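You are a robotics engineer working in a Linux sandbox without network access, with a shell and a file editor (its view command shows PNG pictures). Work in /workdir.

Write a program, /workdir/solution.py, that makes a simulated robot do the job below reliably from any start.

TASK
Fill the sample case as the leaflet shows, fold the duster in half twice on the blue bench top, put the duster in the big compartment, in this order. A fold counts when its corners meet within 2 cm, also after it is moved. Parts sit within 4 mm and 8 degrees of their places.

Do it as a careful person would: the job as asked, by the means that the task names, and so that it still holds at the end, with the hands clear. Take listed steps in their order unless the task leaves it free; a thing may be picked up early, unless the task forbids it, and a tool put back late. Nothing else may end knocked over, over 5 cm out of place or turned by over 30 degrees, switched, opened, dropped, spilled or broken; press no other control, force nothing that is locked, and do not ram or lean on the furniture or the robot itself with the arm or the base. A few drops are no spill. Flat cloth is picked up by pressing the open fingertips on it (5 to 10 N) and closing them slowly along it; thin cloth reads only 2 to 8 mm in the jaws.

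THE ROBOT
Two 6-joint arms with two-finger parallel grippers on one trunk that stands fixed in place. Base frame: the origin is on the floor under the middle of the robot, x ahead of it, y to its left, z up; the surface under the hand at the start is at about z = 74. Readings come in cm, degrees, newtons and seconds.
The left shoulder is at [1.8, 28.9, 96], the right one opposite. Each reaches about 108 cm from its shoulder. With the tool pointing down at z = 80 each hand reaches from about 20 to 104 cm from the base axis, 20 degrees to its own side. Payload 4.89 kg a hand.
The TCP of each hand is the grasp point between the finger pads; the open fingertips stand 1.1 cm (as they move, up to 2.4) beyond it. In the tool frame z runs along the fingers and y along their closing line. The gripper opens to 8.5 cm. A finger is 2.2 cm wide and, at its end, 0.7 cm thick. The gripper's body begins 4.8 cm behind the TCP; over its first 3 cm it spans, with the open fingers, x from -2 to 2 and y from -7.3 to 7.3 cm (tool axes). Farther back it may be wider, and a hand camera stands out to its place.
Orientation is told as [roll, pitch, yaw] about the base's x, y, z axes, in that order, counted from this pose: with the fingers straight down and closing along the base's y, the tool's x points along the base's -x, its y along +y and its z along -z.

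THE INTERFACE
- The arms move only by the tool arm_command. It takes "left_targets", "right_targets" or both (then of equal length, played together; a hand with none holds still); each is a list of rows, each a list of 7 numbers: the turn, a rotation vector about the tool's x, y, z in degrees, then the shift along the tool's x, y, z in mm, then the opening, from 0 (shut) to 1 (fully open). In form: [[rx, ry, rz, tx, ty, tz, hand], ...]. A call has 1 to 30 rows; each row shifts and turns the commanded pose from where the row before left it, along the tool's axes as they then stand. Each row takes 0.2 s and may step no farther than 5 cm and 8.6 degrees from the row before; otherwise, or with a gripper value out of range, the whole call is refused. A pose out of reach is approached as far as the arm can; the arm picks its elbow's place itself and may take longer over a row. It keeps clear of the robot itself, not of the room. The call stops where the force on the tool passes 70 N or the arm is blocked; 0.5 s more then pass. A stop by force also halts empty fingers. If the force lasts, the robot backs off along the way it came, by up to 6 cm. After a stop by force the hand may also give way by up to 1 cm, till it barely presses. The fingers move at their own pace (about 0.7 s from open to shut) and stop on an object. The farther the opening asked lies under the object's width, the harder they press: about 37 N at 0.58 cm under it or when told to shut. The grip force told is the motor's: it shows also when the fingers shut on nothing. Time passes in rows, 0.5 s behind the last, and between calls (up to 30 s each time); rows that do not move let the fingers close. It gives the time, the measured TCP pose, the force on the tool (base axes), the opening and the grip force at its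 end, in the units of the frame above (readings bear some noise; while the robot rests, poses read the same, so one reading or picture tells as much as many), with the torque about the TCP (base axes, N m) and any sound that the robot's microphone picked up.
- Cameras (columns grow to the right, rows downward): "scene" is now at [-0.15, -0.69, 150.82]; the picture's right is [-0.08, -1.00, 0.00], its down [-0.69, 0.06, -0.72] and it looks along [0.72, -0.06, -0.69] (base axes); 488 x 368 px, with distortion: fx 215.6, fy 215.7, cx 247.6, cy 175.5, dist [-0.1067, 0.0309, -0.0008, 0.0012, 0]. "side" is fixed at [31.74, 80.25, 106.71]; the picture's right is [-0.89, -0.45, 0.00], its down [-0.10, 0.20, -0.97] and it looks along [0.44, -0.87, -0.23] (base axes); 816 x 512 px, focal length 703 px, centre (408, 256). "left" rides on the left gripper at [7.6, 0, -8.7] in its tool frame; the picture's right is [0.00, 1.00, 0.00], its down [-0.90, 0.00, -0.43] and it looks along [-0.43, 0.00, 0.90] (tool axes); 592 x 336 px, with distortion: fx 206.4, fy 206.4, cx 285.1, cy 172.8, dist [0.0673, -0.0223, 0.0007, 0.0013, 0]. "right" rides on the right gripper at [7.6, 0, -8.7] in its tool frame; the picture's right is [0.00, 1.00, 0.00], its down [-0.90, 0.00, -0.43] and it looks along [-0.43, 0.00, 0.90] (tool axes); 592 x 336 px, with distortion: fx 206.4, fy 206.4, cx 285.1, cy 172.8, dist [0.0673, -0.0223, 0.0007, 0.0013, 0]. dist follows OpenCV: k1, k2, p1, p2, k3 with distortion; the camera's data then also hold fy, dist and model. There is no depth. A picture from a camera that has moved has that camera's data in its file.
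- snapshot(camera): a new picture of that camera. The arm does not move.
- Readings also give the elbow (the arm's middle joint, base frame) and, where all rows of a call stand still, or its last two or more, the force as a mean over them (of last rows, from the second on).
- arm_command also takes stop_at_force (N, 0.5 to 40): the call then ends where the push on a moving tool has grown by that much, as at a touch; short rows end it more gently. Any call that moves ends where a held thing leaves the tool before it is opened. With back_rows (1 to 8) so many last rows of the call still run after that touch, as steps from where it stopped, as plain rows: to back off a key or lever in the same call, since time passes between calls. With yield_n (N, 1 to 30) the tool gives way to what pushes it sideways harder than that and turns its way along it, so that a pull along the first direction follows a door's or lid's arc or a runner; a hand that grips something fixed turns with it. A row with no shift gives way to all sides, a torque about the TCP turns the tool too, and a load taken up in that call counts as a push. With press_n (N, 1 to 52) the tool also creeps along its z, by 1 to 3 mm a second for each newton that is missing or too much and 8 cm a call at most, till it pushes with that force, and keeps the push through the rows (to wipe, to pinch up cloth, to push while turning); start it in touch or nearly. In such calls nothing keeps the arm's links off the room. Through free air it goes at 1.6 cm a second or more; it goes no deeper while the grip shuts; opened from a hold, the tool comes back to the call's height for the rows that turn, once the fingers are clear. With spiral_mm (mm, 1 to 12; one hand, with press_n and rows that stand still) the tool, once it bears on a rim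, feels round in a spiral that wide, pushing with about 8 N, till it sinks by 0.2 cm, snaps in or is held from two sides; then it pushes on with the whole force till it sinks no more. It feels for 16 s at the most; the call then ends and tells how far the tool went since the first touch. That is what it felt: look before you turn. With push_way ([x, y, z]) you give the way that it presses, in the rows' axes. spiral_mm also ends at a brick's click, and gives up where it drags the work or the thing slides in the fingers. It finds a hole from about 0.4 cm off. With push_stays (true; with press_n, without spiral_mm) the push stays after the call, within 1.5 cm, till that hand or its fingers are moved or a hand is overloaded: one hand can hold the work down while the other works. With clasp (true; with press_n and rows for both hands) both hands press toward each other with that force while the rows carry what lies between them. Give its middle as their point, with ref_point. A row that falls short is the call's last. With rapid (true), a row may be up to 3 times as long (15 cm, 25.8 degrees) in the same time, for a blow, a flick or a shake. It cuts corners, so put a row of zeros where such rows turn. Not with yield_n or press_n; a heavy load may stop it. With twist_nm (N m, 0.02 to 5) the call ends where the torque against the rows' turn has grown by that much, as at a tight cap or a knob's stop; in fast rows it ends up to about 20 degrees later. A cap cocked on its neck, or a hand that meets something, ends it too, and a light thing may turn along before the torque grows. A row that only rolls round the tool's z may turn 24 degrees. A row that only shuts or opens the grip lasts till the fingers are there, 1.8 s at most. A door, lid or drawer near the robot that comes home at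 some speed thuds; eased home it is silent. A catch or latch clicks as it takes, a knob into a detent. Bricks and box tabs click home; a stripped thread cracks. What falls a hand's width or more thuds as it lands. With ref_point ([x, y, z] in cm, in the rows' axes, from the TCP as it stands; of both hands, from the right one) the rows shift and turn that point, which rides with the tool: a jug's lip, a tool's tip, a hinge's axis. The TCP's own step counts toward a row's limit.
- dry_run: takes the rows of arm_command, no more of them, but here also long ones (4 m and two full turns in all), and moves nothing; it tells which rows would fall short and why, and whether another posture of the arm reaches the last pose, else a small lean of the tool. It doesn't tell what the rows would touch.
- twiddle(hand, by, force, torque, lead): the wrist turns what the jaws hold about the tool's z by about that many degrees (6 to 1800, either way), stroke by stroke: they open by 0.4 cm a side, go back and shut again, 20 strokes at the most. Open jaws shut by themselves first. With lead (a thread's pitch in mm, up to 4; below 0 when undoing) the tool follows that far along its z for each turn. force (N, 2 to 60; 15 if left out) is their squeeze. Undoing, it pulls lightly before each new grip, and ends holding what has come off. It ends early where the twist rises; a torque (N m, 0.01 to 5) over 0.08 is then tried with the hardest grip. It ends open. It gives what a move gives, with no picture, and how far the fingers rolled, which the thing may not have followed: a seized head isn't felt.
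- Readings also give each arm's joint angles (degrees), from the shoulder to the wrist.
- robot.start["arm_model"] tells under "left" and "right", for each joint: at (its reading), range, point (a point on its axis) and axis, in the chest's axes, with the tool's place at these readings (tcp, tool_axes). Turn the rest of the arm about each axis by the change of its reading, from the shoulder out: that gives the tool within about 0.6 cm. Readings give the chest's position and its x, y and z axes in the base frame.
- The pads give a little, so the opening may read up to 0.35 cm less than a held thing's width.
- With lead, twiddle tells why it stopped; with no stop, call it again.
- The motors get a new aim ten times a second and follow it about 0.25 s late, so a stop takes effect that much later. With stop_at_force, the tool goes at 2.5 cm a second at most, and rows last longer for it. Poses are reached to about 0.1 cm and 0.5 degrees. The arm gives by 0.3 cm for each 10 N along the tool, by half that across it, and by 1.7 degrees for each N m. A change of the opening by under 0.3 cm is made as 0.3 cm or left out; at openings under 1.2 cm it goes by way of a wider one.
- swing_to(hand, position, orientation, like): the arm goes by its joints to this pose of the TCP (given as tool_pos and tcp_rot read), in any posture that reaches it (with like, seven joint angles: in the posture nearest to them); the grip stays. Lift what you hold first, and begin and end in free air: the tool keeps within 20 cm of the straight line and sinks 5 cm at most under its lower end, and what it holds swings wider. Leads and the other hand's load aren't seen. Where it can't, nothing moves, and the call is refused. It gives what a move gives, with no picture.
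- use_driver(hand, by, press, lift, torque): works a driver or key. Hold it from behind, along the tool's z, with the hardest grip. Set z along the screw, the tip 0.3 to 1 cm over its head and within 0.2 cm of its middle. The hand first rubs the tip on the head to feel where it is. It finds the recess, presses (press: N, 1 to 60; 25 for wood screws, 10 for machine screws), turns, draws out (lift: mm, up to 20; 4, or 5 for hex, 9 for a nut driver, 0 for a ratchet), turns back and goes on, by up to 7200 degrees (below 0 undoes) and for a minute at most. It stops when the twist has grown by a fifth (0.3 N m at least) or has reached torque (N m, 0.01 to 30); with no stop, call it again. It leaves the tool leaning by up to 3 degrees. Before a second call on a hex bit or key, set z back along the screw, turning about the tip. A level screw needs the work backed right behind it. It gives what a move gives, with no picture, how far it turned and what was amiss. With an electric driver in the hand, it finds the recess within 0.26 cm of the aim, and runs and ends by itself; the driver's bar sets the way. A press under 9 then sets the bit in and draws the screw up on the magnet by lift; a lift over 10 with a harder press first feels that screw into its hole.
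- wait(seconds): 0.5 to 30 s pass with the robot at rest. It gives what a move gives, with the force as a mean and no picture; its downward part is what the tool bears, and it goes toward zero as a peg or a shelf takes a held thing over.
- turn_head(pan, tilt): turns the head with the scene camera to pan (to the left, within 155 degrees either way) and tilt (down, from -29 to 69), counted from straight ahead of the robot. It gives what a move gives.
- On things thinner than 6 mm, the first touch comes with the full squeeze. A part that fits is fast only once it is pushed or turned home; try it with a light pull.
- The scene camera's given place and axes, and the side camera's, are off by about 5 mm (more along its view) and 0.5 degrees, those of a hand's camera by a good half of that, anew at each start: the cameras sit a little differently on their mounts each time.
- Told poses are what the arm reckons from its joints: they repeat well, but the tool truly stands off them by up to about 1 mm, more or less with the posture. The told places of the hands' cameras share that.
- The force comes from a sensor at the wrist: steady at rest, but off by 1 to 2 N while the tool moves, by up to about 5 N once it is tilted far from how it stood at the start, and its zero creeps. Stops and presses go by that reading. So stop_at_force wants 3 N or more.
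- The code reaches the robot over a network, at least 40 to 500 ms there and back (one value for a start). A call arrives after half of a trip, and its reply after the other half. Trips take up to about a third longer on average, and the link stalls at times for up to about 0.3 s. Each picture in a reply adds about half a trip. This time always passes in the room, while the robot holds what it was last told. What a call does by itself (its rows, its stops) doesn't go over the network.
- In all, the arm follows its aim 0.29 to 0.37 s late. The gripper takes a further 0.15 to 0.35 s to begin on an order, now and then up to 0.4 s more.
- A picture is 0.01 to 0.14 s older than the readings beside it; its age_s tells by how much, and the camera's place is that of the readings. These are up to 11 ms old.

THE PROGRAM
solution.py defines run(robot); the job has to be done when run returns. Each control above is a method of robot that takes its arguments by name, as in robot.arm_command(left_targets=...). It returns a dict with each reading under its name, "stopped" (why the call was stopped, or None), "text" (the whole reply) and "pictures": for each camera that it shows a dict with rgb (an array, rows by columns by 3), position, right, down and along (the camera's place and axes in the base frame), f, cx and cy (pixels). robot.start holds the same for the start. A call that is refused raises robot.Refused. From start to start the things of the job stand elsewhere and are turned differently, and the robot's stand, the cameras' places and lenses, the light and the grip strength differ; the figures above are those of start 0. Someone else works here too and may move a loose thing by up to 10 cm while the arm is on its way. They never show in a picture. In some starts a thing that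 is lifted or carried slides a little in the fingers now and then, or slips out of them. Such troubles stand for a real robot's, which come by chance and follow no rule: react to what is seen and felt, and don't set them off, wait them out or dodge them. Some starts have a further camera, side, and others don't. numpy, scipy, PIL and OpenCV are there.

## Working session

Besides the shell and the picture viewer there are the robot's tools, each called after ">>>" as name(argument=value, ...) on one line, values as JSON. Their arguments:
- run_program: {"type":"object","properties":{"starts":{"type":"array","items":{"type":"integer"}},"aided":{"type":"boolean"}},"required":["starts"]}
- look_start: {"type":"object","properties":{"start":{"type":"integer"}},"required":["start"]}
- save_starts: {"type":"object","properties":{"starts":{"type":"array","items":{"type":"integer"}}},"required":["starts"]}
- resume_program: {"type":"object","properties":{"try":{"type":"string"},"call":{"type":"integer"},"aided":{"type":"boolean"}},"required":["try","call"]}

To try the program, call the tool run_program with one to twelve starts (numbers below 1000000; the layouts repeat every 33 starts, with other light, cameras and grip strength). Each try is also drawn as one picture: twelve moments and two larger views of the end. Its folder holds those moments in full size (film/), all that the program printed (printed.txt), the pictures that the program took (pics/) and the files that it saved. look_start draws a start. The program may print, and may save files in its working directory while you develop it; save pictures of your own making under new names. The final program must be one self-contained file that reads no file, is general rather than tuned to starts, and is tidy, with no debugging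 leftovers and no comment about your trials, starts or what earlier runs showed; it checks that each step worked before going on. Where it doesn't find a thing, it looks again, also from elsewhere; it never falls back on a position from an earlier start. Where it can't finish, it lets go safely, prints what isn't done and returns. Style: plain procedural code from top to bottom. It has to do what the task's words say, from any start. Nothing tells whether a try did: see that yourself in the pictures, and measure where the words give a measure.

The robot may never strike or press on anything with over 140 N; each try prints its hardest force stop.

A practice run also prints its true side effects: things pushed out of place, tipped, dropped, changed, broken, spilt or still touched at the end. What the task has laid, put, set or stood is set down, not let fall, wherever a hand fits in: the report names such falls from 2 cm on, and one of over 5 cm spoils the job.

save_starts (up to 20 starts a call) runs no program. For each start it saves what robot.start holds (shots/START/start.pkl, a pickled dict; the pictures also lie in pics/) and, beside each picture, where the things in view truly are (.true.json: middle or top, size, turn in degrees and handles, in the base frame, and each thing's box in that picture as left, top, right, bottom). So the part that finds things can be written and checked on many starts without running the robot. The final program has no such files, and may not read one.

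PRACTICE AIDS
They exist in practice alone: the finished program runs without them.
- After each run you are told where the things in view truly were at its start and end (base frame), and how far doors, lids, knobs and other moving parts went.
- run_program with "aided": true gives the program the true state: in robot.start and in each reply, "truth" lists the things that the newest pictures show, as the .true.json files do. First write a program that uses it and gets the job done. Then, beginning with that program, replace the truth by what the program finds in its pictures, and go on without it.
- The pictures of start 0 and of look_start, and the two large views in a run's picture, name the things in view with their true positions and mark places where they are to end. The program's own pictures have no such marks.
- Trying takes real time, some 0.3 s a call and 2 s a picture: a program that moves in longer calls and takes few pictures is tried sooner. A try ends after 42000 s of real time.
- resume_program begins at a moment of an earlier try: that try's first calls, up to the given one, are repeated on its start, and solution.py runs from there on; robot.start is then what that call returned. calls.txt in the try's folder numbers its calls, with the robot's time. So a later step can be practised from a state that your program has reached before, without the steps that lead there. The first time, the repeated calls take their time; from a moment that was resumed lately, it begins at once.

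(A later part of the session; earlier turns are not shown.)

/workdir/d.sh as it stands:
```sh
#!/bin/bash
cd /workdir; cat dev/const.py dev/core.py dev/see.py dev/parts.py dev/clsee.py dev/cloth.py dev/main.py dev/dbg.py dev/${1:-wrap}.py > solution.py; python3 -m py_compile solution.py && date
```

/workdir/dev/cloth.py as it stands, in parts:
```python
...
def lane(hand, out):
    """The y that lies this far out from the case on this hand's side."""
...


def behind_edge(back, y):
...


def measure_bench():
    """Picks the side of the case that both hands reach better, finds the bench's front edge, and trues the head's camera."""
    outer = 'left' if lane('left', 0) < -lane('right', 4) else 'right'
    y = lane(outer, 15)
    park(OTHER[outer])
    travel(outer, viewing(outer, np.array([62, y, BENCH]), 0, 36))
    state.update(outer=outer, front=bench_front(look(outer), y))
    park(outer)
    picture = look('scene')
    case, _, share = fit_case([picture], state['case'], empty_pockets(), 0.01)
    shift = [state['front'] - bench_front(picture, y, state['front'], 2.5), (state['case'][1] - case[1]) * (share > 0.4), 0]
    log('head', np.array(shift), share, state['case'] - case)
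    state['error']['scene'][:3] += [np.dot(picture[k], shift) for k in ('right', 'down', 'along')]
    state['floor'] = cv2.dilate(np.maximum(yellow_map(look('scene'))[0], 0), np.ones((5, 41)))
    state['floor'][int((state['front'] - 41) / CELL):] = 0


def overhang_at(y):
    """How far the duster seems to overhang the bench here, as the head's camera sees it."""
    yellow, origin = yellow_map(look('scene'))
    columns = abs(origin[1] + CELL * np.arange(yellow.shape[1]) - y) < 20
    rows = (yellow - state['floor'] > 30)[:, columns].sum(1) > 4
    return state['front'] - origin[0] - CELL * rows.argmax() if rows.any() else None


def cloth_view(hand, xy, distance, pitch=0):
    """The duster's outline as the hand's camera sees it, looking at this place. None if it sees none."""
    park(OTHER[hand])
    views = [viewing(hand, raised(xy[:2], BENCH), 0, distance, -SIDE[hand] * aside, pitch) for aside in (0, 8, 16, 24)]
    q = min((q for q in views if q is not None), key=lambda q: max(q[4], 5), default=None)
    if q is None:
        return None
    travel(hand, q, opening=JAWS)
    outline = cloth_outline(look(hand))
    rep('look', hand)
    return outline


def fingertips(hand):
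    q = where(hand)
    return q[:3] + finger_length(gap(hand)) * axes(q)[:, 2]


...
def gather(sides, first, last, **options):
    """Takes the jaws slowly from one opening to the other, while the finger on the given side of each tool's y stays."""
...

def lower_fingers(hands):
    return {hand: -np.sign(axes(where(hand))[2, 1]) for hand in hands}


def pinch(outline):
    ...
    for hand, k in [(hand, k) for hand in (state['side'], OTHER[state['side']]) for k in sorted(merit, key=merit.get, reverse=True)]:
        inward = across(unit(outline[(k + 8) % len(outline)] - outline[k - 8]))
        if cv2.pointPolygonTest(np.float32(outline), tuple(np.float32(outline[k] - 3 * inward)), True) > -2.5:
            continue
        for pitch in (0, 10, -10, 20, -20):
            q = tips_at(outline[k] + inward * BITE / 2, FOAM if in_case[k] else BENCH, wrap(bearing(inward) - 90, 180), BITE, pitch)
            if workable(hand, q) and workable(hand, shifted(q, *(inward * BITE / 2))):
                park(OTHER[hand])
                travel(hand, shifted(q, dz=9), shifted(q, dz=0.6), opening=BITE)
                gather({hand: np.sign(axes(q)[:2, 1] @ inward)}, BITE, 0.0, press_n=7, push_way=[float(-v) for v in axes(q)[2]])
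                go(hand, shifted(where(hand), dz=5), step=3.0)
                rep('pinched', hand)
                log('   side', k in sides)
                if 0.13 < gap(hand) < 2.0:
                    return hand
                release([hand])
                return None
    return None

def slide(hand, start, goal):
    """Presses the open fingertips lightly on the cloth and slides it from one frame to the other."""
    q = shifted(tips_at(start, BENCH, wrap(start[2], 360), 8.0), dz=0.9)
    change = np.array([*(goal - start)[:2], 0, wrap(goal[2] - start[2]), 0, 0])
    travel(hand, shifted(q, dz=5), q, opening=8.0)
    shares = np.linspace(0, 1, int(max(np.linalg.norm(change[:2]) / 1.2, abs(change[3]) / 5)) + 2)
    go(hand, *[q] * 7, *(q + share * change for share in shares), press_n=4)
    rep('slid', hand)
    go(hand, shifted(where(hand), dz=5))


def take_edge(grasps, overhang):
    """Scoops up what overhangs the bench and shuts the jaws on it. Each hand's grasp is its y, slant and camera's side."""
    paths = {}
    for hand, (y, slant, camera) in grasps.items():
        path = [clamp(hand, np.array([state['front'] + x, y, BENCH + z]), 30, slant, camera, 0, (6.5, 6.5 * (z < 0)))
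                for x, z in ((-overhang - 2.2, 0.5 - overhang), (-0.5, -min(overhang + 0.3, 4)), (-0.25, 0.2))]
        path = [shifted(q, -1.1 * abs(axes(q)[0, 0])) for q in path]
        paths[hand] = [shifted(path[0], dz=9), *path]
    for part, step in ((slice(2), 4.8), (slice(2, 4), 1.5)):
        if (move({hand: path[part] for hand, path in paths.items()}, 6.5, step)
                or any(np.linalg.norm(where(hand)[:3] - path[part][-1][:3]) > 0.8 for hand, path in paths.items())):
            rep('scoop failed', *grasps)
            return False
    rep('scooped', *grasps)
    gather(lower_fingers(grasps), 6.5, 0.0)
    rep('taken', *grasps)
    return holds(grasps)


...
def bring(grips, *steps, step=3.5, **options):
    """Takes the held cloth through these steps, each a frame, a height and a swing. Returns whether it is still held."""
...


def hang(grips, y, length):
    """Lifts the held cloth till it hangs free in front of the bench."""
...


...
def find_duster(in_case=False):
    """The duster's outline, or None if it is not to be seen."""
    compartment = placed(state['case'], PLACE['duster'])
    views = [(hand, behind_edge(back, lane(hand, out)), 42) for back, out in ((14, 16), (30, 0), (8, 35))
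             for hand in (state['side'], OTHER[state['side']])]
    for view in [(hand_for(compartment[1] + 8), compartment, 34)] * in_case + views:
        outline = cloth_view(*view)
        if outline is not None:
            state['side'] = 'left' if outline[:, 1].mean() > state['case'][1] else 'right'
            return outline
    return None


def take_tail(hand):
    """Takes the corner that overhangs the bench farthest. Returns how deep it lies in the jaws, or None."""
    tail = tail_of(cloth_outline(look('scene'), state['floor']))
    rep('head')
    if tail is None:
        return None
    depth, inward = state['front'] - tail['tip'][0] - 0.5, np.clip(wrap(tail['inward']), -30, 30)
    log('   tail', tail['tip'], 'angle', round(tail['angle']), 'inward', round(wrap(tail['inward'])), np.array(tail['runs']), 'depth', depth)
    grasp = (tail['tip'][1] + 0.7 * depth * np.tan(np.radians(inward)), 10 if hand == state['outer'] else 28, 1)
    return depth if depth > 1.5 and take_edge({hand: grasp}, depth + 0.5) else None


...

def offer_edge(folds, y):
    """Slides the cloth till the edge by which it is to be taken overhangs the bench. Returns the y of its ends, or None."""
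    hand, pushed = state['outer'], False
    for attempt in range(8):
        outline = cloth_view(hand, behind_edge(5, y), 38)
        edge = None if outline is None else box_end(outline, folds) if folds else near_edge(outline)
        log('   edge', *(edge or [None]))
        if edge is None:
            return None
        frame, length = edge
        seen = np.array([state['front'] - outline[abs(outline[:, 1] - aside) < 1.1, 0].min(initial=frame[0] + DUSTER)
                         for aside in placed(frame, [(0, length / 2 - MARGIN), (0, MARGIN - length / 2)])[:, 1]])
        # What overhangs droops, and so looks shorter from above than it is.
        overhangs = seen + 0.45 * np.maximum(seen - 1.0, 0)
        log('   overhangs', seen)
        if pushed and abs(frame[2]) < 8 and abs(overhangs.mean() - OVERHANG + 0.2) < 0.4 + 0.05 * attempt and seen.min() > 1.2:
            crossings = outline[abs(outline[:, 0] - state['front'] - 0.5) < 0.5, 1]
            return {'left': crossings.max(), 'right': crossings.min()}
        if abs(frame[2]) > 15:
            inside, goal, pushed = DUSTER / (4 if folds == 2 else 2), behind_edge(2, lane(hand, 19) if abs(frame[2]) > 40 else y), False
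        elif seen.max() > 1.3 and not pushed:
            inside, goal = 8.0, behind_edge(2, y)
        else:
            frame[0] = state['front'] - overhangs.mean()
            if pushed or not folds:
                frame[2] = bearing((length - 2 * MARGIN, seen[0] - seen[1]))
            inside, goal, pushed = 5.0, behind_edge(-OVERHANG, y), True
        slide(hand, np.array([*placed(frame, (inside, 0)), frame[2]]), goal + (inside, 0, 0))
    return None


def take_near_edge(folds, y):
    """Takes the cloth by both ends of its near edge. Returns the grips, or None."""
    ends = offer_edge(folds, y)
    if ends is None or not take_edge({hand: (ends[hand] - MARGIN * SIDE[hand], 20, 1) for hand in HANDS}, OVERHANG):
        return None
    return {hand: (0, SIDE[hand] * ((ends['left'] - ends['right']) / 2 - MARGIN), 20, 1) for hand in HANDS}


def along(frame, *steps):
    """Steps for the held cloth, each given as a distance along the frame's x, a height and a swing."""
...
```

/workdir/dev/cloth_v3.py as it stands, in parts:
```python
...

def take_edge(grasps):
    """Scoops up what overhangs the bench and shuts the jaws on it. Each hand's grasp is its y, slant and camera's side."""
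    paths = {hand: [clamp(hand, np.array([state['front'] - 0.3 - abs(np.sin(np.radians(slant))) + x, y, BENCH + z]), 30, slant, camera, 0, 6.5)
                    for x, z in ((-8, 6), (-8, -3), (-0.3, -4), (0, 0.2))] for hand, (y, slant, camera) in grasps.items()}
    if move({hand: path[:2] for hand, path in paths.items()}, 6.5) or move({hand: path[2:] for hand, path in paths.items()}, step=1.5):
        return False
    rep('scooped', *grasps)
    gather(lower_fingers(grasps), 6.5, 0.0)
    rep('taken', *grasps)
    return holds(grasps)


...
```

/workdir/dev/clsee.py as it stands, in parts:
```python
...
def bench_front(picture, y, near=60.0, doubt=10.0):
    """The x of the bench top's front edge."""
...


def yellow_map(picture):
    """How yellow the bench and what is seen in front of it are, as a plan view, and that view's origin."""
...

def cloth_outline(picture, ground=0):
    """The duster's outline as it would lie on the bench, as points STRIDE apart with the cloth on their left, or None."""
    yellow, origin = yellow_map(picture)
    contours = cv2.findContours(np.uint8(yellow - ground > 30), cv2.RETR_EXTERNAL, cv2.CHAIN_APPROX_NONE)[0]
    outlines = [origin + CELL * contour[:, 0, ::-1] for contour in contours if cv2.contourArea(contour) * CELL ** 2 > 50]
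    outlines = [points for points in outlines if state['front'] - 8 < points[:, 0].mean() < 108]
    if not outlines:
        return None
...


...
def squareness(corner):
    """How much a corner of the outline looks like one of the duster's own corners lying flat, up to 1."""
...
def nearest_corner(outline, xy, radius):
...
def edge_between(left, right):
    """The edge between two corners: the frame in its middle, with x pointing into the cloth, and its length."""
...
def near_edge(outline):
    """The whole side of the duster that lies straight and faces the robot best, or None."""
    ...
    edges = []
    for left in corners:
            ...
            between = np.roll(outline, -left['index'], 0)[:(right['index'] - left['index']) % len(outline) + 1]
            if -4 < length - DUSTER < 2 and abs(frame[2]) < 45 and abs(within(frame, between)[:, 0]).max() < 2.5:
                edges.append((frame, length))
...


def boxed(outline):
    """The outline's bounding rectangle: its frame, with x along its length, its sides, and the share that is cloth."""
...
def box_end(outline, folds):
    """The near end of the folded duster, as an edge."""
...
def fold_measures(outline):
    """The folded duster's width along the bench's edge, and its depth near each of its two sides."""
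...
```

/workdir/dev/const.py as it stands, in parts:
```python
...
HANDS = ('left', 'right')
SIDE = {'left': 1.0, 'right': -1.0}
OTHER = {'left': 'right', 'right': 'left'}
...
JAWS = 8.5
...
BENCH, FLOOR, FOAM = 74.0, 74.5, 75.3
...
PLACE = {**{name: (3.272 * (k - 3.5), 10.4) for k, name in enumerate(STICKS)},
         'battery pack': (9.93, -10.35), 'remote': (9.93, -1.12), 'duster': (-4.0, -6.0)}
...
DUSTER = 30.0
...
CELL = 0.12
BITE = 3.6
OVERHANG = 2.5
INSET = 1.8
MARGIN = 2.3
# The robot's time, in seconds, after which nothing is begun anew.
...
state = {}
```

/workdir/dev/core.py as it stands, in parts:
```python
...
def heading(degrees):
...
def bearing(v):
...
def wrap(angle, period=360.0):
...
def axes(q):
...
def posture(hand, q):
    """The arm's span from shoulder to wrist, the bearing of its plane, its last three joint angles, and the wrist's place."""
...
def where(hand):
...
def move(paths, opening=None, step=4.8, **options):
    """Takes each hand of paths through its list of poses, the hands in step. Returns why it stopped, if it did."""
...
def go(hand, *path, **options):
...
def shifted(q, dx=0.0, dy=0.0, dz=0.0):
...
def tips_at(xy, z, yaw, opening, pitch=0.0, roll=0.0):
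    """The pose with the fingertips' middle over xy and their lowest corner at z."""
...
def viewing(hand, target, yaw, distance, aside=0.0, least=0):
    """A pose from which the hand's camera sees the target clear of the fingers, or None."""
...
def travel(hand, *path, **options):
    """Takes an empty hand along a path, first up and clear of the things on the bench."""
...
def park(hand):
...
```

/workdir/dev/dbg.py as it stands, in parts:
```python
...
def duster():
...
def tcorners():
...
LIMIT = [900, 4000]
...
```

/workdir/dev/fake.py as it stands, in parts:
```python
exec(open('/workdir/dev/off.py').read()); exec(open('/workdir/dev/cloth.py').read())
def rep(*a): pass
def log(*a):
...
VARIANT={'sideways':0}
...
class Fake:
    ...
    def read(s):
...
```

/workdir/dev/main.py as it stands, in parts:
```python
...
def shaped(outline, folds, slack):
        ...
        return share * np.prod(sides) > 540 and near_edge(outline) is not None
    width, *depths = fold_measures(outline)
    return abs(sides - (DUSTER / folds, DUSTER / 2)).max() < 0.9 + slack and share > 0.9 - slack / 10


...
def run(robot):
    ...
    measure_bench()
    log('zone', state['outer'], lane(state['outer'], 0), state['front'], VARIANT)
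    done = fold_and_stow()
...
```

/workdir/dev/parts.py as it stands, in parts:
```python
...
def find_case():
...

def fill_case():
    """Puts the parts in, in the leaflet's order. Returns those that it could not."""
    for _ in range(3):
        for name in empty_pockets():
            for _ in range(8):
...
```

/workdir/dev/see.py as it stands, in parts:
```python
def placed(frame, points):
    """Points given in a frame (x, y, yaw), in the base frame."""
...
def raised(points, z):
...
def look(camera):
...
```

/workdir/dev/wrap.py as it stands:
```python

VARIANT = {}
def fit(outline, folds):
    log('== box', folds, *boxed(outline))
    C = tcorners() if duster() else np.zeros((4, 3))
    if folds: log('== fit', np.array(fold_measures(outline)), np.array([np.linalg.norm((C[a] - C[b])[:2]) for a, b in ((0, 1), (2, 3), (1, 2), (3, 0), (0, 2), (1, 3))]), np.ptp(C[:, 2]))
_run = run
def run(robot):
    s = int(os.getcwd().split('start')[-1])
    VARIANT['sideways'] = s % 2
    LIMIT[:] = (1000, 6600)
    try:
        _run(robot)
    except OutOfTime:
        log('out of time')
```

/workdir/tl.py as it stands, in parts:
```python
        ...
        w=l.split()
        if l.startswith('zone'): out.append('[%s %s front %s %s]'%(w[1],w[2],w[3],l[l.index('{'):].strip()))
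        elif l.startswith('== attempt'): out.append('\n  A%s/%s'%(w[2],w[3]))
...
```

```bash
cd /workdir && python3 - <<'E'
p='dev/cloth.py'; s=open(p).read()
def rep(a,b):
    global s
    assert s.count(a)==1,(s.count(a),a)
    s=s.replace(a,b)
rep('''    state.update(outer=outer, front=bench_front(look(outer), y))
    park(outer)
''','''    state.update(outer=outer, front=bench_front(look(outer), y))
    floor = {outer: floor_map(view_from(outer, behind_edge(5, y), 40, ASLANT))}
    park(outer)
''')
rep('''    state['floor'] = cv2.dilate(np.maximum(yellow_map(look('scene'))[0], 0), np.ones((5, 41)))
    state['floor'][int((state['front'] - 41) / CELL):] = 0
''','''    state['floor'] = {**floor, 'scene': floor_map(look('scene'))}
''')
rep('''    outer = 'left' if lane('left', 0) < -lane('right', 4) else 'right'
    y = lane(outer, 15)
    park(OTHER[outer])
    travel(outer, viewing(outer, np.array([62, y, BENCH]), 0, 36))
    state.update(outer=outer, front=bench_front(look(outer), y))
''','''    outer = 'left' if lane('left', 0) < -lane('right', 4) else 'right'
    y = lane(outer, 15)
    state.update(outer=outer, front=bench_front(view_from(outer, (62, y), 36), y))
''')
rep('''def measure_bench():''','''def view_from(hand, xy, distance, pitch=0):
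    """A picture by the hand's camera of this place on the bench, or of the nearest place that the hand gets a view of."""
    park(OTHER[hand])
    for target in np.linspace(xy[:2], (65, 30 * SIDE[hand]), 8):
        views = [viewing(hand, raised(target, BENCH), 0, distance, -SIDE[hand] * aside, pitch) for aside in (0, 8, 16, 24)]
        q = min((q for q in views if q is not None), key=lambda q: max(q[4], 5), default=None)
        if q is not None:
            travel(hand, q, opening=JAWS)
            break
    picture = look(hand)
    rep('look', hand)
    return picture


def measure_bench():''')
rep("yellow - state['floor'] > 30","yellow - state['floor']['scene'] > 30")
rep("cloth_outline(look('scene'), state['floor'])","cloth_outline(look('scene'), state['floor']['scene'])")
a=s.index('def cloth_view'); b=s.index('def fingertips')
s=s[:a]+s[b:]
rep("outline = cloth_view(*view)","outline = cloth_outline(view_from(*view))")
rep('''def lower_fingers(hands):''','''def pressing(hand, newtons):
    """The push to ask of a hand that now hovers, for it to press down this hard despite its sensor's drift."""
    return newtons + float(np.clip(state['now'][hand + '_wrist_force'][2], -2, 3))


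def lower_fingers(hands):''')
rep('''                travel(hand, shifted(q, dz=9), shifted(q, dz=0.6), opening=BITE)
                gather({hand: np.sign(axes(q)[:2, 1] @ inward)}, BITE, 0.0, press_n=7, push_way=[float(-v) for v in axes(q)[2]])
''','''                travel(hand, shifted(q, dz=9), opening=BITE)
                push = pressing(hand, 7)
                go(hand, shifted(q, dz=0.45))
                gather({hand: np.sign(axes(q)[:2, 1] @ inward)}, BITE, 0.0, press_n=push, push_way=[float(-v) for v in axes(q)[2]])
''')
rep('''    q = shifted(tips_at(start, BENCH, wrap(start[2], 360), 8.0), dz=0.9)''','''    q = tips_at(start, BENCH + 0.4, wrap(start[2]), 8.0)''')
rep('''    travel(hand, shifted(q, dz=5), q, opening=8.0)
''','''    travel(hand, shifted(q, dz=5), opening=8.0)
    push = pressing(hand, 4)
    go(hand, q)
''')
rep("*[q] * 7, *(q + share * change for share in shares), press_n=4)","*[q] * 6, *(q + share * change for share in shares), press_n=push)")
rep('''def take_edge(grasps, overhang):
    """Scoops up what overhangs the bench and shuts the jaws on it. Each hand's grasp is its y, slant and camera's side."""
    paths = {}
    for hand, (y, slant, camera) in grasps.items():''','''def take_edge(grasps):
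    """Scoops up what overhangs the bench and shuts the jaws on it. A hand's grasp is its y, overhang, slant and camera's side."""
    paths = {}
    for hand, (y, overhang, slant, camera) in grasps.items():''')
rep('''np.tan(np.radians(inward)), 10 if hand == state['outer'] else 28, 1)
    return depth if depth > 1.5 and take_edge({hand: grasp}, depth + 0.5) else None''','''np.tan(np.radians(inward)), depth + 0.5, 10 if hand == state['outer'] else 28, 1)
    return depth if depth > 1.5 and take_edge({hand: grasp}) else None''')
a=s.index('def offer_edge')
s=s[:a]+'''def offer_edge(folds, y):
    """Slides the cloth till the edge by which it is to be taken overhangs the bench.

    Returns the y of that edge's two ends and how far it overhangs near them, or None.
    """
    hand = state['outer']
    for attempt in range(7):
        outline = cloth_outline(view_from(hand, behind_edge(5, y), 40, ASLANT), state['floor'][hand])
        edge = None if outline is None else box_end(outline, folds) if folds else near_edge(outline)
        log('   edge', *(edge or [None]))
        if edge is None:
            return None
        frame, length = edge
        seen = np.array([state['front'] - outline[abs(outline[:, 1] - aside) < 1.1, 0].min(initial=frame[0] + DUSTER)
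                         for aside in placed(frame, [(0, length / 2 - MARGIN), (0, MARGIN - length / 2)])[:, 1]])
        # Seen aslant from in front, what droops over the edge looks longer than it is.
        overhangs = np.minimum(seen, seen / 1.2)
        misses = abs(overhangs - OVERHANG)
        log('   overhangs', seen)
        crossings = outline[abs(outline[:, 0] - state['front'] - 0.5) < 0.5, 1]
        if abs(frame[2]) < 10 and misses.max() < 0.6 + 0.08 * attempt and len(crossings):
            return (crossings.max(), crossings.min()), overhangs
        if abs(frame[2]) > 15:
            point, goal = (DUSTER / (4 if folds == 2 else 2), 0), behind_edge(2, lane(hand, 19) if abs(frame[2]) > 40 else y)
        else:
            frame[0] = state['front'] - overhangs.mean()
            if overhangs.min() > 0 or not folds:
                frame[2] = bearing((length - 2 * MARGIN, overhangs[0] - overhangs[1]))
            aside = (length / 2 - 7.5) * np.sign(misses[0] - misses[1]) * (np.ptp(overhangs) > 0.7)
            point, goal = (2.6 + max(overhangs.max(), OVERHANG), aside), behind_edge(-OVERHANG, y)
        slide(hand, np.array([*placed(frame, point), frame[2]]), goal + (*point, 0))
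    return None


def take_near_edge(folds, y):
    """Takes the cloth by both ends of its near edge. Returns the grips and how deep the edge lies in each, or None."""
    offered = offer_edge(folds, y)
    if offered is None:
        return None
    ends, overhangs = offered
    if not take_edge({hand: (end - MARGIN * SIDE[hand], 1.2 * overhang, 20, 1) for hand, end, overhang in zip(HANDS, ends, overhangs)}):
        return None
    return {hand: (0, SIDE[hand] * ((ends[0] - ends[1]) / 2 - MARGIN), 20, 1) for hand in HANDS}, overhangs - 0.3


def along(frame, *steps):
    """Steps for the held cloth, each given as a distance along the frame's x, a height and a swing."""
    return [(np.array([*placed(frame, (x, 0)), frame[2]]), height, swing) for x, height, swing in steps]


def land(grips, insets, frame):
    """Sets the held edge down so that it comes to lie along this frame's y, and draws the fingers out from under it."""
    grips = {hand: (inset, *grips[hand][1:]) for hand, inset in zip(HANDS, insets)}
    if not bring(grips, *along(frame, (3.2, 4.5, 60), (0.8, 2.3, 60)), step=1.2):
        return False
    gather(lower_fingers(HANDS), 0.0, 3.0)
    rep('opened', *HANDS)
    move({hand: [shifted(where(hand), *(-(insets.max() + 2.2) * heading(frame[2])), 0.8)] for hand in HANDS}, step=0.8)
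    rep('landed', *HANDS)
    return True


def fold(folds):
    """Hangs the cloth by its near edge, lays the other half on the bench and brings the held edge over onto it."""
    y = lane(state['outer'], 12 if folds else 19)
    taken = take_near_edge(folds, y)
    if taken is None:
        return False
    grips, insets = taken
    half = grips['left'][1] + MARGIN
    for _ in range(2):
        if not (hang(grips, y, DUSTER - insets.mean())
                and bring(grips, *along(behind_edge(0, y), (-7, 17, 90), (24, 11, 90)), step=3.0)
                and bring(grips, *along(behind_edge(0, y), (19, 11, 88), (14, 10.5, 80), (11.5, 9.5, 72)), step=2.0)):
            return False
        below = [nearest_corner(cloth_outline(look(hand)), placed(behind_edge(3, y), (0, SIDE[hand] * half)), 6) for hand in HANDS]
        rep('below')
        log('   below', *[c and (np.round(c['tip'], 1).tolist(), round(c['angle']), round(squareness(c), 2)) for c in below])
        if all(corner is not None and abs(corner['angle'] - 90) < 25 for corner in below) and abs(edge_between(*below)[1] - 2 * half) < 2.5:
            log('   insets', insets, edge_between(*below)[0])
            return land(grips, insets, edge_between(*below)[0])
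    return False


def stow():
    """Takes the folded duster by its loose edges and lays it in the big compartment, the far side first."""
    find_case()
    y = lane(state['outer'], 12)
    taken = take_near_edge(2, y)
    if taken is None:
        return False
    grips, insets = taken
    depth, turn = DUSTER / 2 - 0.3, wrap(state['case'][2], 90)
    reach = depth - insets.mean()
    near = np.array([*(placed(state['case'], PLACE['duster']) - heading(turn) * depth / 2), turn])
    log('   stow', placed(state['case'], PLACE['duster']), turn)
    return (bring(grips, *along(behind_edge(0, y), (1, 8, 45), (5, reach + 6, 70)), *along(near, (reach, reach + 6, 70)))
            and bring(grips, *along(near, (reach + 0.5, reach + 1, 70), (depth - reach / 2, reach / 2 + 0.5, 62)), step=1.5)
            and land(grips, insets, near))
'''
open(p,'w').write(s)

p='dev/clsee.py'; s=open(p).read()
rep('''def cloth_outline(''','''def floor_map(picture):
    """How yellow the floor looks in front of the bench, from where this picture was taken."""
    floor = cv2.dilate(np.maximum(yellow_map(picture)[0], 0), np.ones((5, 121)))
    floor[int((state['front'] - 41) / CELL):] = 0
    return floor


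def cloth_outline(''')
rep("if -4 < length - DUSTER < 2","if -5 < length - DUSTER < 2")
open(p,'w').write(s)
p='dev/const.py'; s=open(p).read()
rep("OVERHANG = 2.5\nINSET = 1.8\n","OVERHANG = 2.4\nASLANT = 35\n")
open(p,'w').write(s)
E
cat dev/fake.py | head -60; cat dev/t23.py; cat dev/t28.py
```

```text
exec(open('/workdir/dev/off.py').read()); exec(open('/workdir/dev/cloth.py').read())
def rep(*a): pass
def log(*a):
    if a[0]=="   most": print("  most",a[1],end="")
VARIANT={'sideways':0}
base=shot('006_start16',46)['pic']
def links(hand,q):
    R=axes(q); span,plane,pitch,bend,roll,_=posture(hand,q); n=np.append(across(heading(plane)),0); f=np.append(heading(plane),0); S=shoulder(hand); off=-SIDE[hand]
    w3=q[:3]-24.2*R[:,2]; link=unit(np.cross(R[:,2],n)); w2=w3-10*link; w1=w2-13.4*off*n
    v=w1-S; a=np.arccos(v[2]/span)-np.arccos(np.clip((span**2+42.5**2-39.2**2)/(85*span),-1,1)); E=S+42.5*(np.sin(a)*f+[0,0,np.cos(a)])
    cam=q[:3]+R@CAMERA
    return {'upper':(S+13.8*off*n,E+13.8*off*n,6),'elbow':(E,E+13.8*off*n,6),'fore':(E,w1,4.5),'w1':(w1,w2,4.2),'w2':(w2-4*link,w3+4*link,4.2),'w3':(w3-3*R[:,2],q[:3]-10*R[:,2],4.0),'fing':(q[:3]-8*R[:,2],q[:3]+1*R[:,2],1.8),'cam':(cam-2*R[:,1],cam+2*R[:,1],2.2)}
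def clear(qs):
    A,B=(links(h,qs[h]) for h in HANDS); best=(99,)
    for a,(p,q,r) in A.items():
        P=np.linspace(p,q,12)
        for b,(s,t,u) in B.items():
            d=np.linalg.norm(P[:,None]-np.linspace(s,t,12)[None],axis=-1).min()-r-u
            if d<best[0]: best=(round(d,1),a,b)
    return best
def bench_clear(hand,q):
    best=(99,)
    for a,(p,t,r) in links(hand,q).items():
        if a=='fing': continue
        for x in np.linspace(p,t,8):
            d=np.hypot(max(state['front']-x[0],0),max(x[2]-74,0))-r
            if (abs(within(state['case'],x[:2]))<CASE+r).all(): d=min(d,x[2]-76.7-r)
            if d<best[0]: best=(round(d,1),a)
    return best
class Fake:
    def __init__(s):
        s.R={h:DOWN.copy() for h in HANDS}; s.p={h:np.array([55.,30*SIDE[h],104]) for h in HANDS}; s.g={h:8.5 for h in HANDS}; s.t=0; s.poly=None; s.n=0
    def read(s):
        o={'stopped':None,'time_s':s.t}
        for h in HANDS:
            o[h+'_tool_pos']=list(s.p[h]); o[h+'_tcp_rot']=list(Rotation.from_matrix(s.R[h]@DOWN).as_euler('xyz',degrees=True)); o[h+'_finger_gap']=max(s.g[h],0.25); o[h+'_wrist_force']=[0,0,0]
        return o
    def arm_command(s,**k):
        import inspect
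        who='/'.join([f.function for f in inspect.stack(0)[2:7] if f.function not in('move','go','<module>','<lambda>')][::-1])
        s.n+=1; n=max(len(k.get(h+'_targets') or []) for h in HANDS); assert n<=30; bad={}; near=(99,); bn=(99,); J={}
        for i in range(n):
            for h in HANDS:
                if not k.get(h+'_targets'): continue
                r=np.array(k[h+'_targets'][i]); assert np.linalg.norm(r[:3])<=8.6 and np.linalg.norm(r[3:6])<=50 and 0<=r[6]<=1,r
                s.p[h]=s.p[h]+s.R[h]@r[3:6]/10; s.R[h]=s.R[h]@Rotation.from_rotvec(r[:3],degrees=True).as_matrix(); s.g[h]=r[6]*8.5
                q=pose_of(s.p[h],s.R[h]); *P,W=posture(h,q)
                if not(np.linalg.norm(np.maximum(W[[0,2]]-TRUNK,0))>7.15 and 15<P[0]<81.2 and P[2]<272 and 12<P[3]<168 and abs(P[4])<170): bad[h]=(q,np.array(P))
                if h in J and abs(np.array(P[1:])-J[h]).max()>30: bad[h+' fast']=(q,np.array(P[1:])-J[h])
                J[h]=np.array(P[1:]); bn=min(bn,bench_clear(h,q))
            near=min(near,clear({h:pose_of(s.p[h],s.R[h]) for h in HANDS}))
        for h,b in bad.items(): print('   unreachable',who,h,*b)
        if near[0]<3: print('   arms near',who,near,len(s.poly),s.p['left'],s.p['right'])
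        if bn[0]<1.2: print('   bench near',who,bn)
        for h in HANDS:
            if 'press_n' in k and k.get(h+'_targets'): s.p[h][2]-=0.5
        s.t+=0.2*n+0.9; return s.read()
    def snapshot(s,camera):
        pic={k:base[k] for k in ('f','fy','cx','cy','dist')}
        if camera=='scene':
exec(open('/workdir/dev/fake.py').read())
import json
for s in range(33):
    t=json.load(open(glob.glob(f'/workdir/shots/{s}/pics/*scene.true.json')[0])); t=t if isinstance(t,list) else t.get('things',t)
    T={x['name']:x for x in t[::-1]}; c=T['sample case']
    f=setup('left',0,T['blue bench top']['top'][0]-36); state.update(case=np.array(c['centre'][:2]+[c['yaw']],float))
    if np.linalg.norm(placed(state['case'],PLACE['duster'])-T['big compartment']['top'][:2])>1: state['case'][2]+=180
    o=state['outer']='left' if lane('left', 0) < -lane('right', 4) else 'right'
    f.poly=[(o,rect(2,5,16.5,19)),(o,rect(-1.9,5,11.5,19))]; print(s,stow(),np.linalg.norm(placed(state['case'],PLACE['duster'])-T['big compartment']['top'][:2]).round(1),*[where(h)[3:].round() for h in HANDS]); put_down()
import re,sys,glob,numpy as np,ast
np.set_printoptions(precision=1,suppress=True,floatmode='fixed',sign=' ')
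def corners(l):
    m=re.search(r'\((\[\[.*?\]\])',l); return np.array(ast.literal_eval(m[1]))
for f in sorted(glob.glob('runs/%s_start*/log.txt'%sys.argv[1])):
    L=open(f).read().split('\n'); front=None; folds=0
    for i,l in enumerate(L):
        if l.startswith('== attempt'): folds=int(l.split()[3])
        if l.startswith('   insets') and L[i+3].startswith('released'):
            B=corners(L[i-2]); H=corners(L[i+1]); O=corners(L[i+2]); R=corners(L[i+3])
            held=sorted([j for j in range(4) if B[j,2]>79],key=lambda j:-B[j,1]); low=sorted([j for j in range(4) if j not in held],key=lambda j:-B[j,1])
            seen=re.findall(r'\(\[(.*?), (.*?)\]',L[i-1]); seen=np.array(seen,float)
            k=np.argmin([np.linalg.norm(s-B[low,:2].mean(0)) for s in seen])
            see=(seen-B[low,:2]).ravel() if not folds else seen[k]-B[low,:2].mean(0)
            print(f.split('/')[1][9:].ljust(2),folds,'see',see,'held-low0',(H[held]-B[low])[:,:2].ravel(),'lowmove',(H[low]-B[low])[:,:2].ravel(),'release',(R[held]-H[held])[:,:2].ravel(),'err',(R[held]-R[low])[:,:2].ravel())
```

```bash
cd /workdir && sed -n 60,100p dev/fake.py && python3 - <<'E'
p='/workdir/dev/main.py'; s=open(p).read()
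s=s.replace("    width, *depths = fold_measures(outline)\n","").replace(", state['front'], VARIANT)",", state['front'])")
open(p,'w').write(s)
open('/workdir/dev/wrap.py','w').write('''
def fit(outline, folds):
    log('== box', folds, *boxed(outline))
    C = tcorners() if duster() else np.zeros((4, 3))
    if folds: log('== fit', np.array(fold_measures(outline)), np.array([np.linalg.norm((C[a] - C[b])[:2]) for a, b in ((0, 1), (2, 3), (1, 2), (3, 0), (0, 2), (1, 3))]), np.ptp(C[:, 2]))
_run = run
def run(robot):
    LIMIT[:] = (1300, 8000)
    try:
        _run(robot)
    except OutOfTime:
        log('out of time')
''')
open('/workdir/dev/wrap2.py','w').write(open('/workdir/dev/wrap.py').read().replace('(1300, 8000)','(520, 4500)')+'''
def fill_case():
    return []
''')
E
sed -i "s/l\[l.index('{'):\].strip()/''/" tl.py
cat > dev/t32.py <<'E'
exec(open('/workdir/dev/off.py').read()); exec(open('/workdir/dev/cloth.py').read())
for hand in HANDS:
  for front in (58,63):
    state['front']=front
    for y in range(5,62,6):
        y*=SIDE[hand]
        views = [viewing(hand, raised(behind_edge(5,y)[:2], BENCH), 0, 40, -SIDE[hand] * aside, 35) for aside in (0, 8, 16, 24)]
        q = min((q for q in views if q is not None), key=lambda q: max(q[4], 5), default=None)
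        print(hand,front,y,q,q is not None and np.array(posture(hand,q)[:5]))
E
python3 dev/t32.py | head -22
```

```text
        if camera=='scene':
            pic.update(position=np.array([0,0,151.]),right=np.array([0,-1.,0]),down=unit([-.69,0,-.72]),along=unit([.72,0,-.69]))
            side,P=s.poly[0]; tip=np.array([state['front']-3,lane(side,P[0][1]),74]); best=(99,)
            for h in HANDS:
                for a,(p,t,r) in links(h,pose_of(s.p[h],s.R[h])).items():
                    best=min(best,(round(np.linalg.norm(np.linspace(p,t,15)[:,None]-np.linspace(pic['position'],tip,60)[None],axis=-1).min()-r,1),h,a))
            if best[0]<6: print('   sight',best,len(s.poly))
        else:
            R=s.R[camera]; pic.update(position=s.p[camera]+R@CAMERA,right=R@[0,1,0],down=R@unit([-.9,0,-.43]),along=R@unit([-.43,0,.9]))
        rgb=np.zeros((336,592,3),np.uint8); rgb[:]=(100,147,200)
        v,u=np.indices((336,592)); xy=unproject(pic,np.stack([u,v],-1),74.2).reshape(336,592,2)
        side,P=s.poly.pop(0) if len(s.poly)>1 else s.poly[0]; P=np.array([(state['front']+b,lane(side,o)) for b,o in P]); P=P[::int(np.sign(cv2.contourArea(np.float32(P),True)))]
        m=np.all([(xy-a)@across(b-a)>0 for a,b in zip(P,np.roll(P,-1,0))],0); rgb[m]=(240,215,80)
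        s.t+=0.5; return {**s.read(),'pictures':{camera:{**pic,'rgb':rgb}}}
def setup(outer,margin,front):
    f=Fake(); state.update(robot=f,now=f.read(),error={h:np.zeros(6) for h in (*HANDS,'scene')},floor=0,gain={h:np.ones(3,np.float32) for h in (*HANDS,'scene')},opening={h:8.5 for h in HANDS},
        outer=outer,side='left',front=front,case=np.array([front+21,SIDE[outer]*(margin-14.5),90.]))
    return f
rect=lambda a,b,c,d:[(a,b),(c,b),(c,d),(a,d)]
wedge=lambda b,o:[(b,o),(b+10,o-10),(b+36,o),(b+10,o+10)]
left 58 5.0 [45.83  5.   99.42  0.   35.    0.  ] [ 39.02 -37.71 156.68  69.46 -32.35]
left 58 11.0 [45.83 11.   99.42  0.   35.    0.  ] [ 34.66 -30.71 159.55  72.97 -25.95]
left 58 17.0 [45.83 17.   99.42  0.   35.    0.  ] [ 30.74 -22.1  161.32  77.54 -18.4 ]
left 58 23.0 [45.83 23.   99.42  0.   35.    0.  ] [ 27.38 -11.59 161.57  83.38  -9.53]
left 58 29.0 [45.83 29.   99.42  0.   35.    0.  ] [ 24.79   0.89 159.86  90.51   0.73]
left 58 35.0 [45.83 35.   99.42  0.   35.    0.  ] [ 23.16  14.81 156.07  98.43  12.22]
left 58 41.0 [45.83 41.   99.42  0.   35.    0.  ] [ 22.64  28.86 150.95 106.07  24.29]
left 58 47.0 [45.83 47.   99.42  0.   35.    0.  ] [ 23.23  41.37 146.04 112.28  35.81]
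left 58 53.0 [45.83 53.   99.42  0.   35.    0.  ] [ 24.79  51.36 142.5  116.62  45.7 ]
left 58 59.0 [45.83 59.   99.42  0.   35.    0.  ] [ 27.17  58.82 140.35 119.39  53.54]
left 63 5.0 [50.83  5.   99.42  0.   35.    0.  ] [ 41.86 -33.96 157.49  71.31 -28.88]
left 63 11.0 [50.83 11.   99.42  0.   35.    0.  ] [ 37.76 -27.23 160.53  74.78 -22.86]
left 63 17.0 [50.83 17.   99.42  0.   35.    0.  ] [ 34.09 -19.25 162.63  79.1  -15.96]
left 63 23.0 [50.83 23.   99.42  0.   35.    0.  ] [ 30.98  -9.89 163.56  84.34  -8.13]
left 63 29.0 [50.83 29.   99.42  0.   35.    0.  ] [ 28.58   0.74 163.09  90.43   0.61]
left 63 35.0 [50.83 35.   99.42  0.   35.    0.  ] [ 27.02  12.23 161.21  96.98  10.07]
left 63 41.0 [50.83 41.   99.42  0.   35.    0.  ] [ 26.43  23.79 158.23 103.38  19.86]
left 63 47.0 [50.83 47.   99.42  0.   35.    0.  ] [ 26.84  34.48 154.81 108.95  29.36]
left 63 53.0 [50.83 53.   99.42  0.   35.    0.  ] [ 28.18  43.64 151.51 113.32  38.  ]
left 63 59.0 [50.83 59.   99.42  0.   35.    0.  ] [ 30.37  51.08 148.59 116.5   45.41]
right 58 -5.0 [45.83 -5.   99.42  0.   35.    0.  ] [ 39.02  37.71 156.68 110.54  32.35]
right 58 -11.0 [ 45.83 -11.    99.42   0.    35.     0.  ] [ 34.66  30.71 159.55 107.03  25.95]
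```

```bash
cd /workdir && sed -i 's/behind_edge(5, y), 40, ASLANT/behind_edge(5, y), 37, ASLANT/g' dev/cloth.py && grep -n ASLANT dev/*.py | grep -v _v && ./d.sh wrap2 && python3 -m pyflakes solution.py 2>/dev/null | head; python3 - <<'E'
import ast,builtins
t=ast.parse(open('/workdir/solution.py').read())
defined=set(dir(builtins))
for n in ast.walk(t):
    if isinstance(n,(ast.FunctionDef,ast.ClassDef)): defined.add(n.name)
    elif isinstance(n,ast.Name) and isinstance(n.ctx,ast.Store): defined.add(n.id)
    elif isinstance(n,ast.arg): defined.add(n.arg)
    elif isinstance(n,ast.alias): defined.add((n.asname or n.name).split('.')[0])
print({n.id for n in ast.walk(t) if isinstance(n,ast.Name)}-defined)
E
```

```text
dev/cloth.py:36:    floor = {outer: floor_map(view_from(outer, behind_edge(5, y), 37, ASLANT))}
dev/cloth.py:304:        outline = cloth_outline(view_from(hand, behind_edge(5, y), 37, ASLANT), state['floor'][hand])
dev/const.py:39:ASLANT = 35
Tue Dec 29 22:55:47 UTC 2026
set()
```

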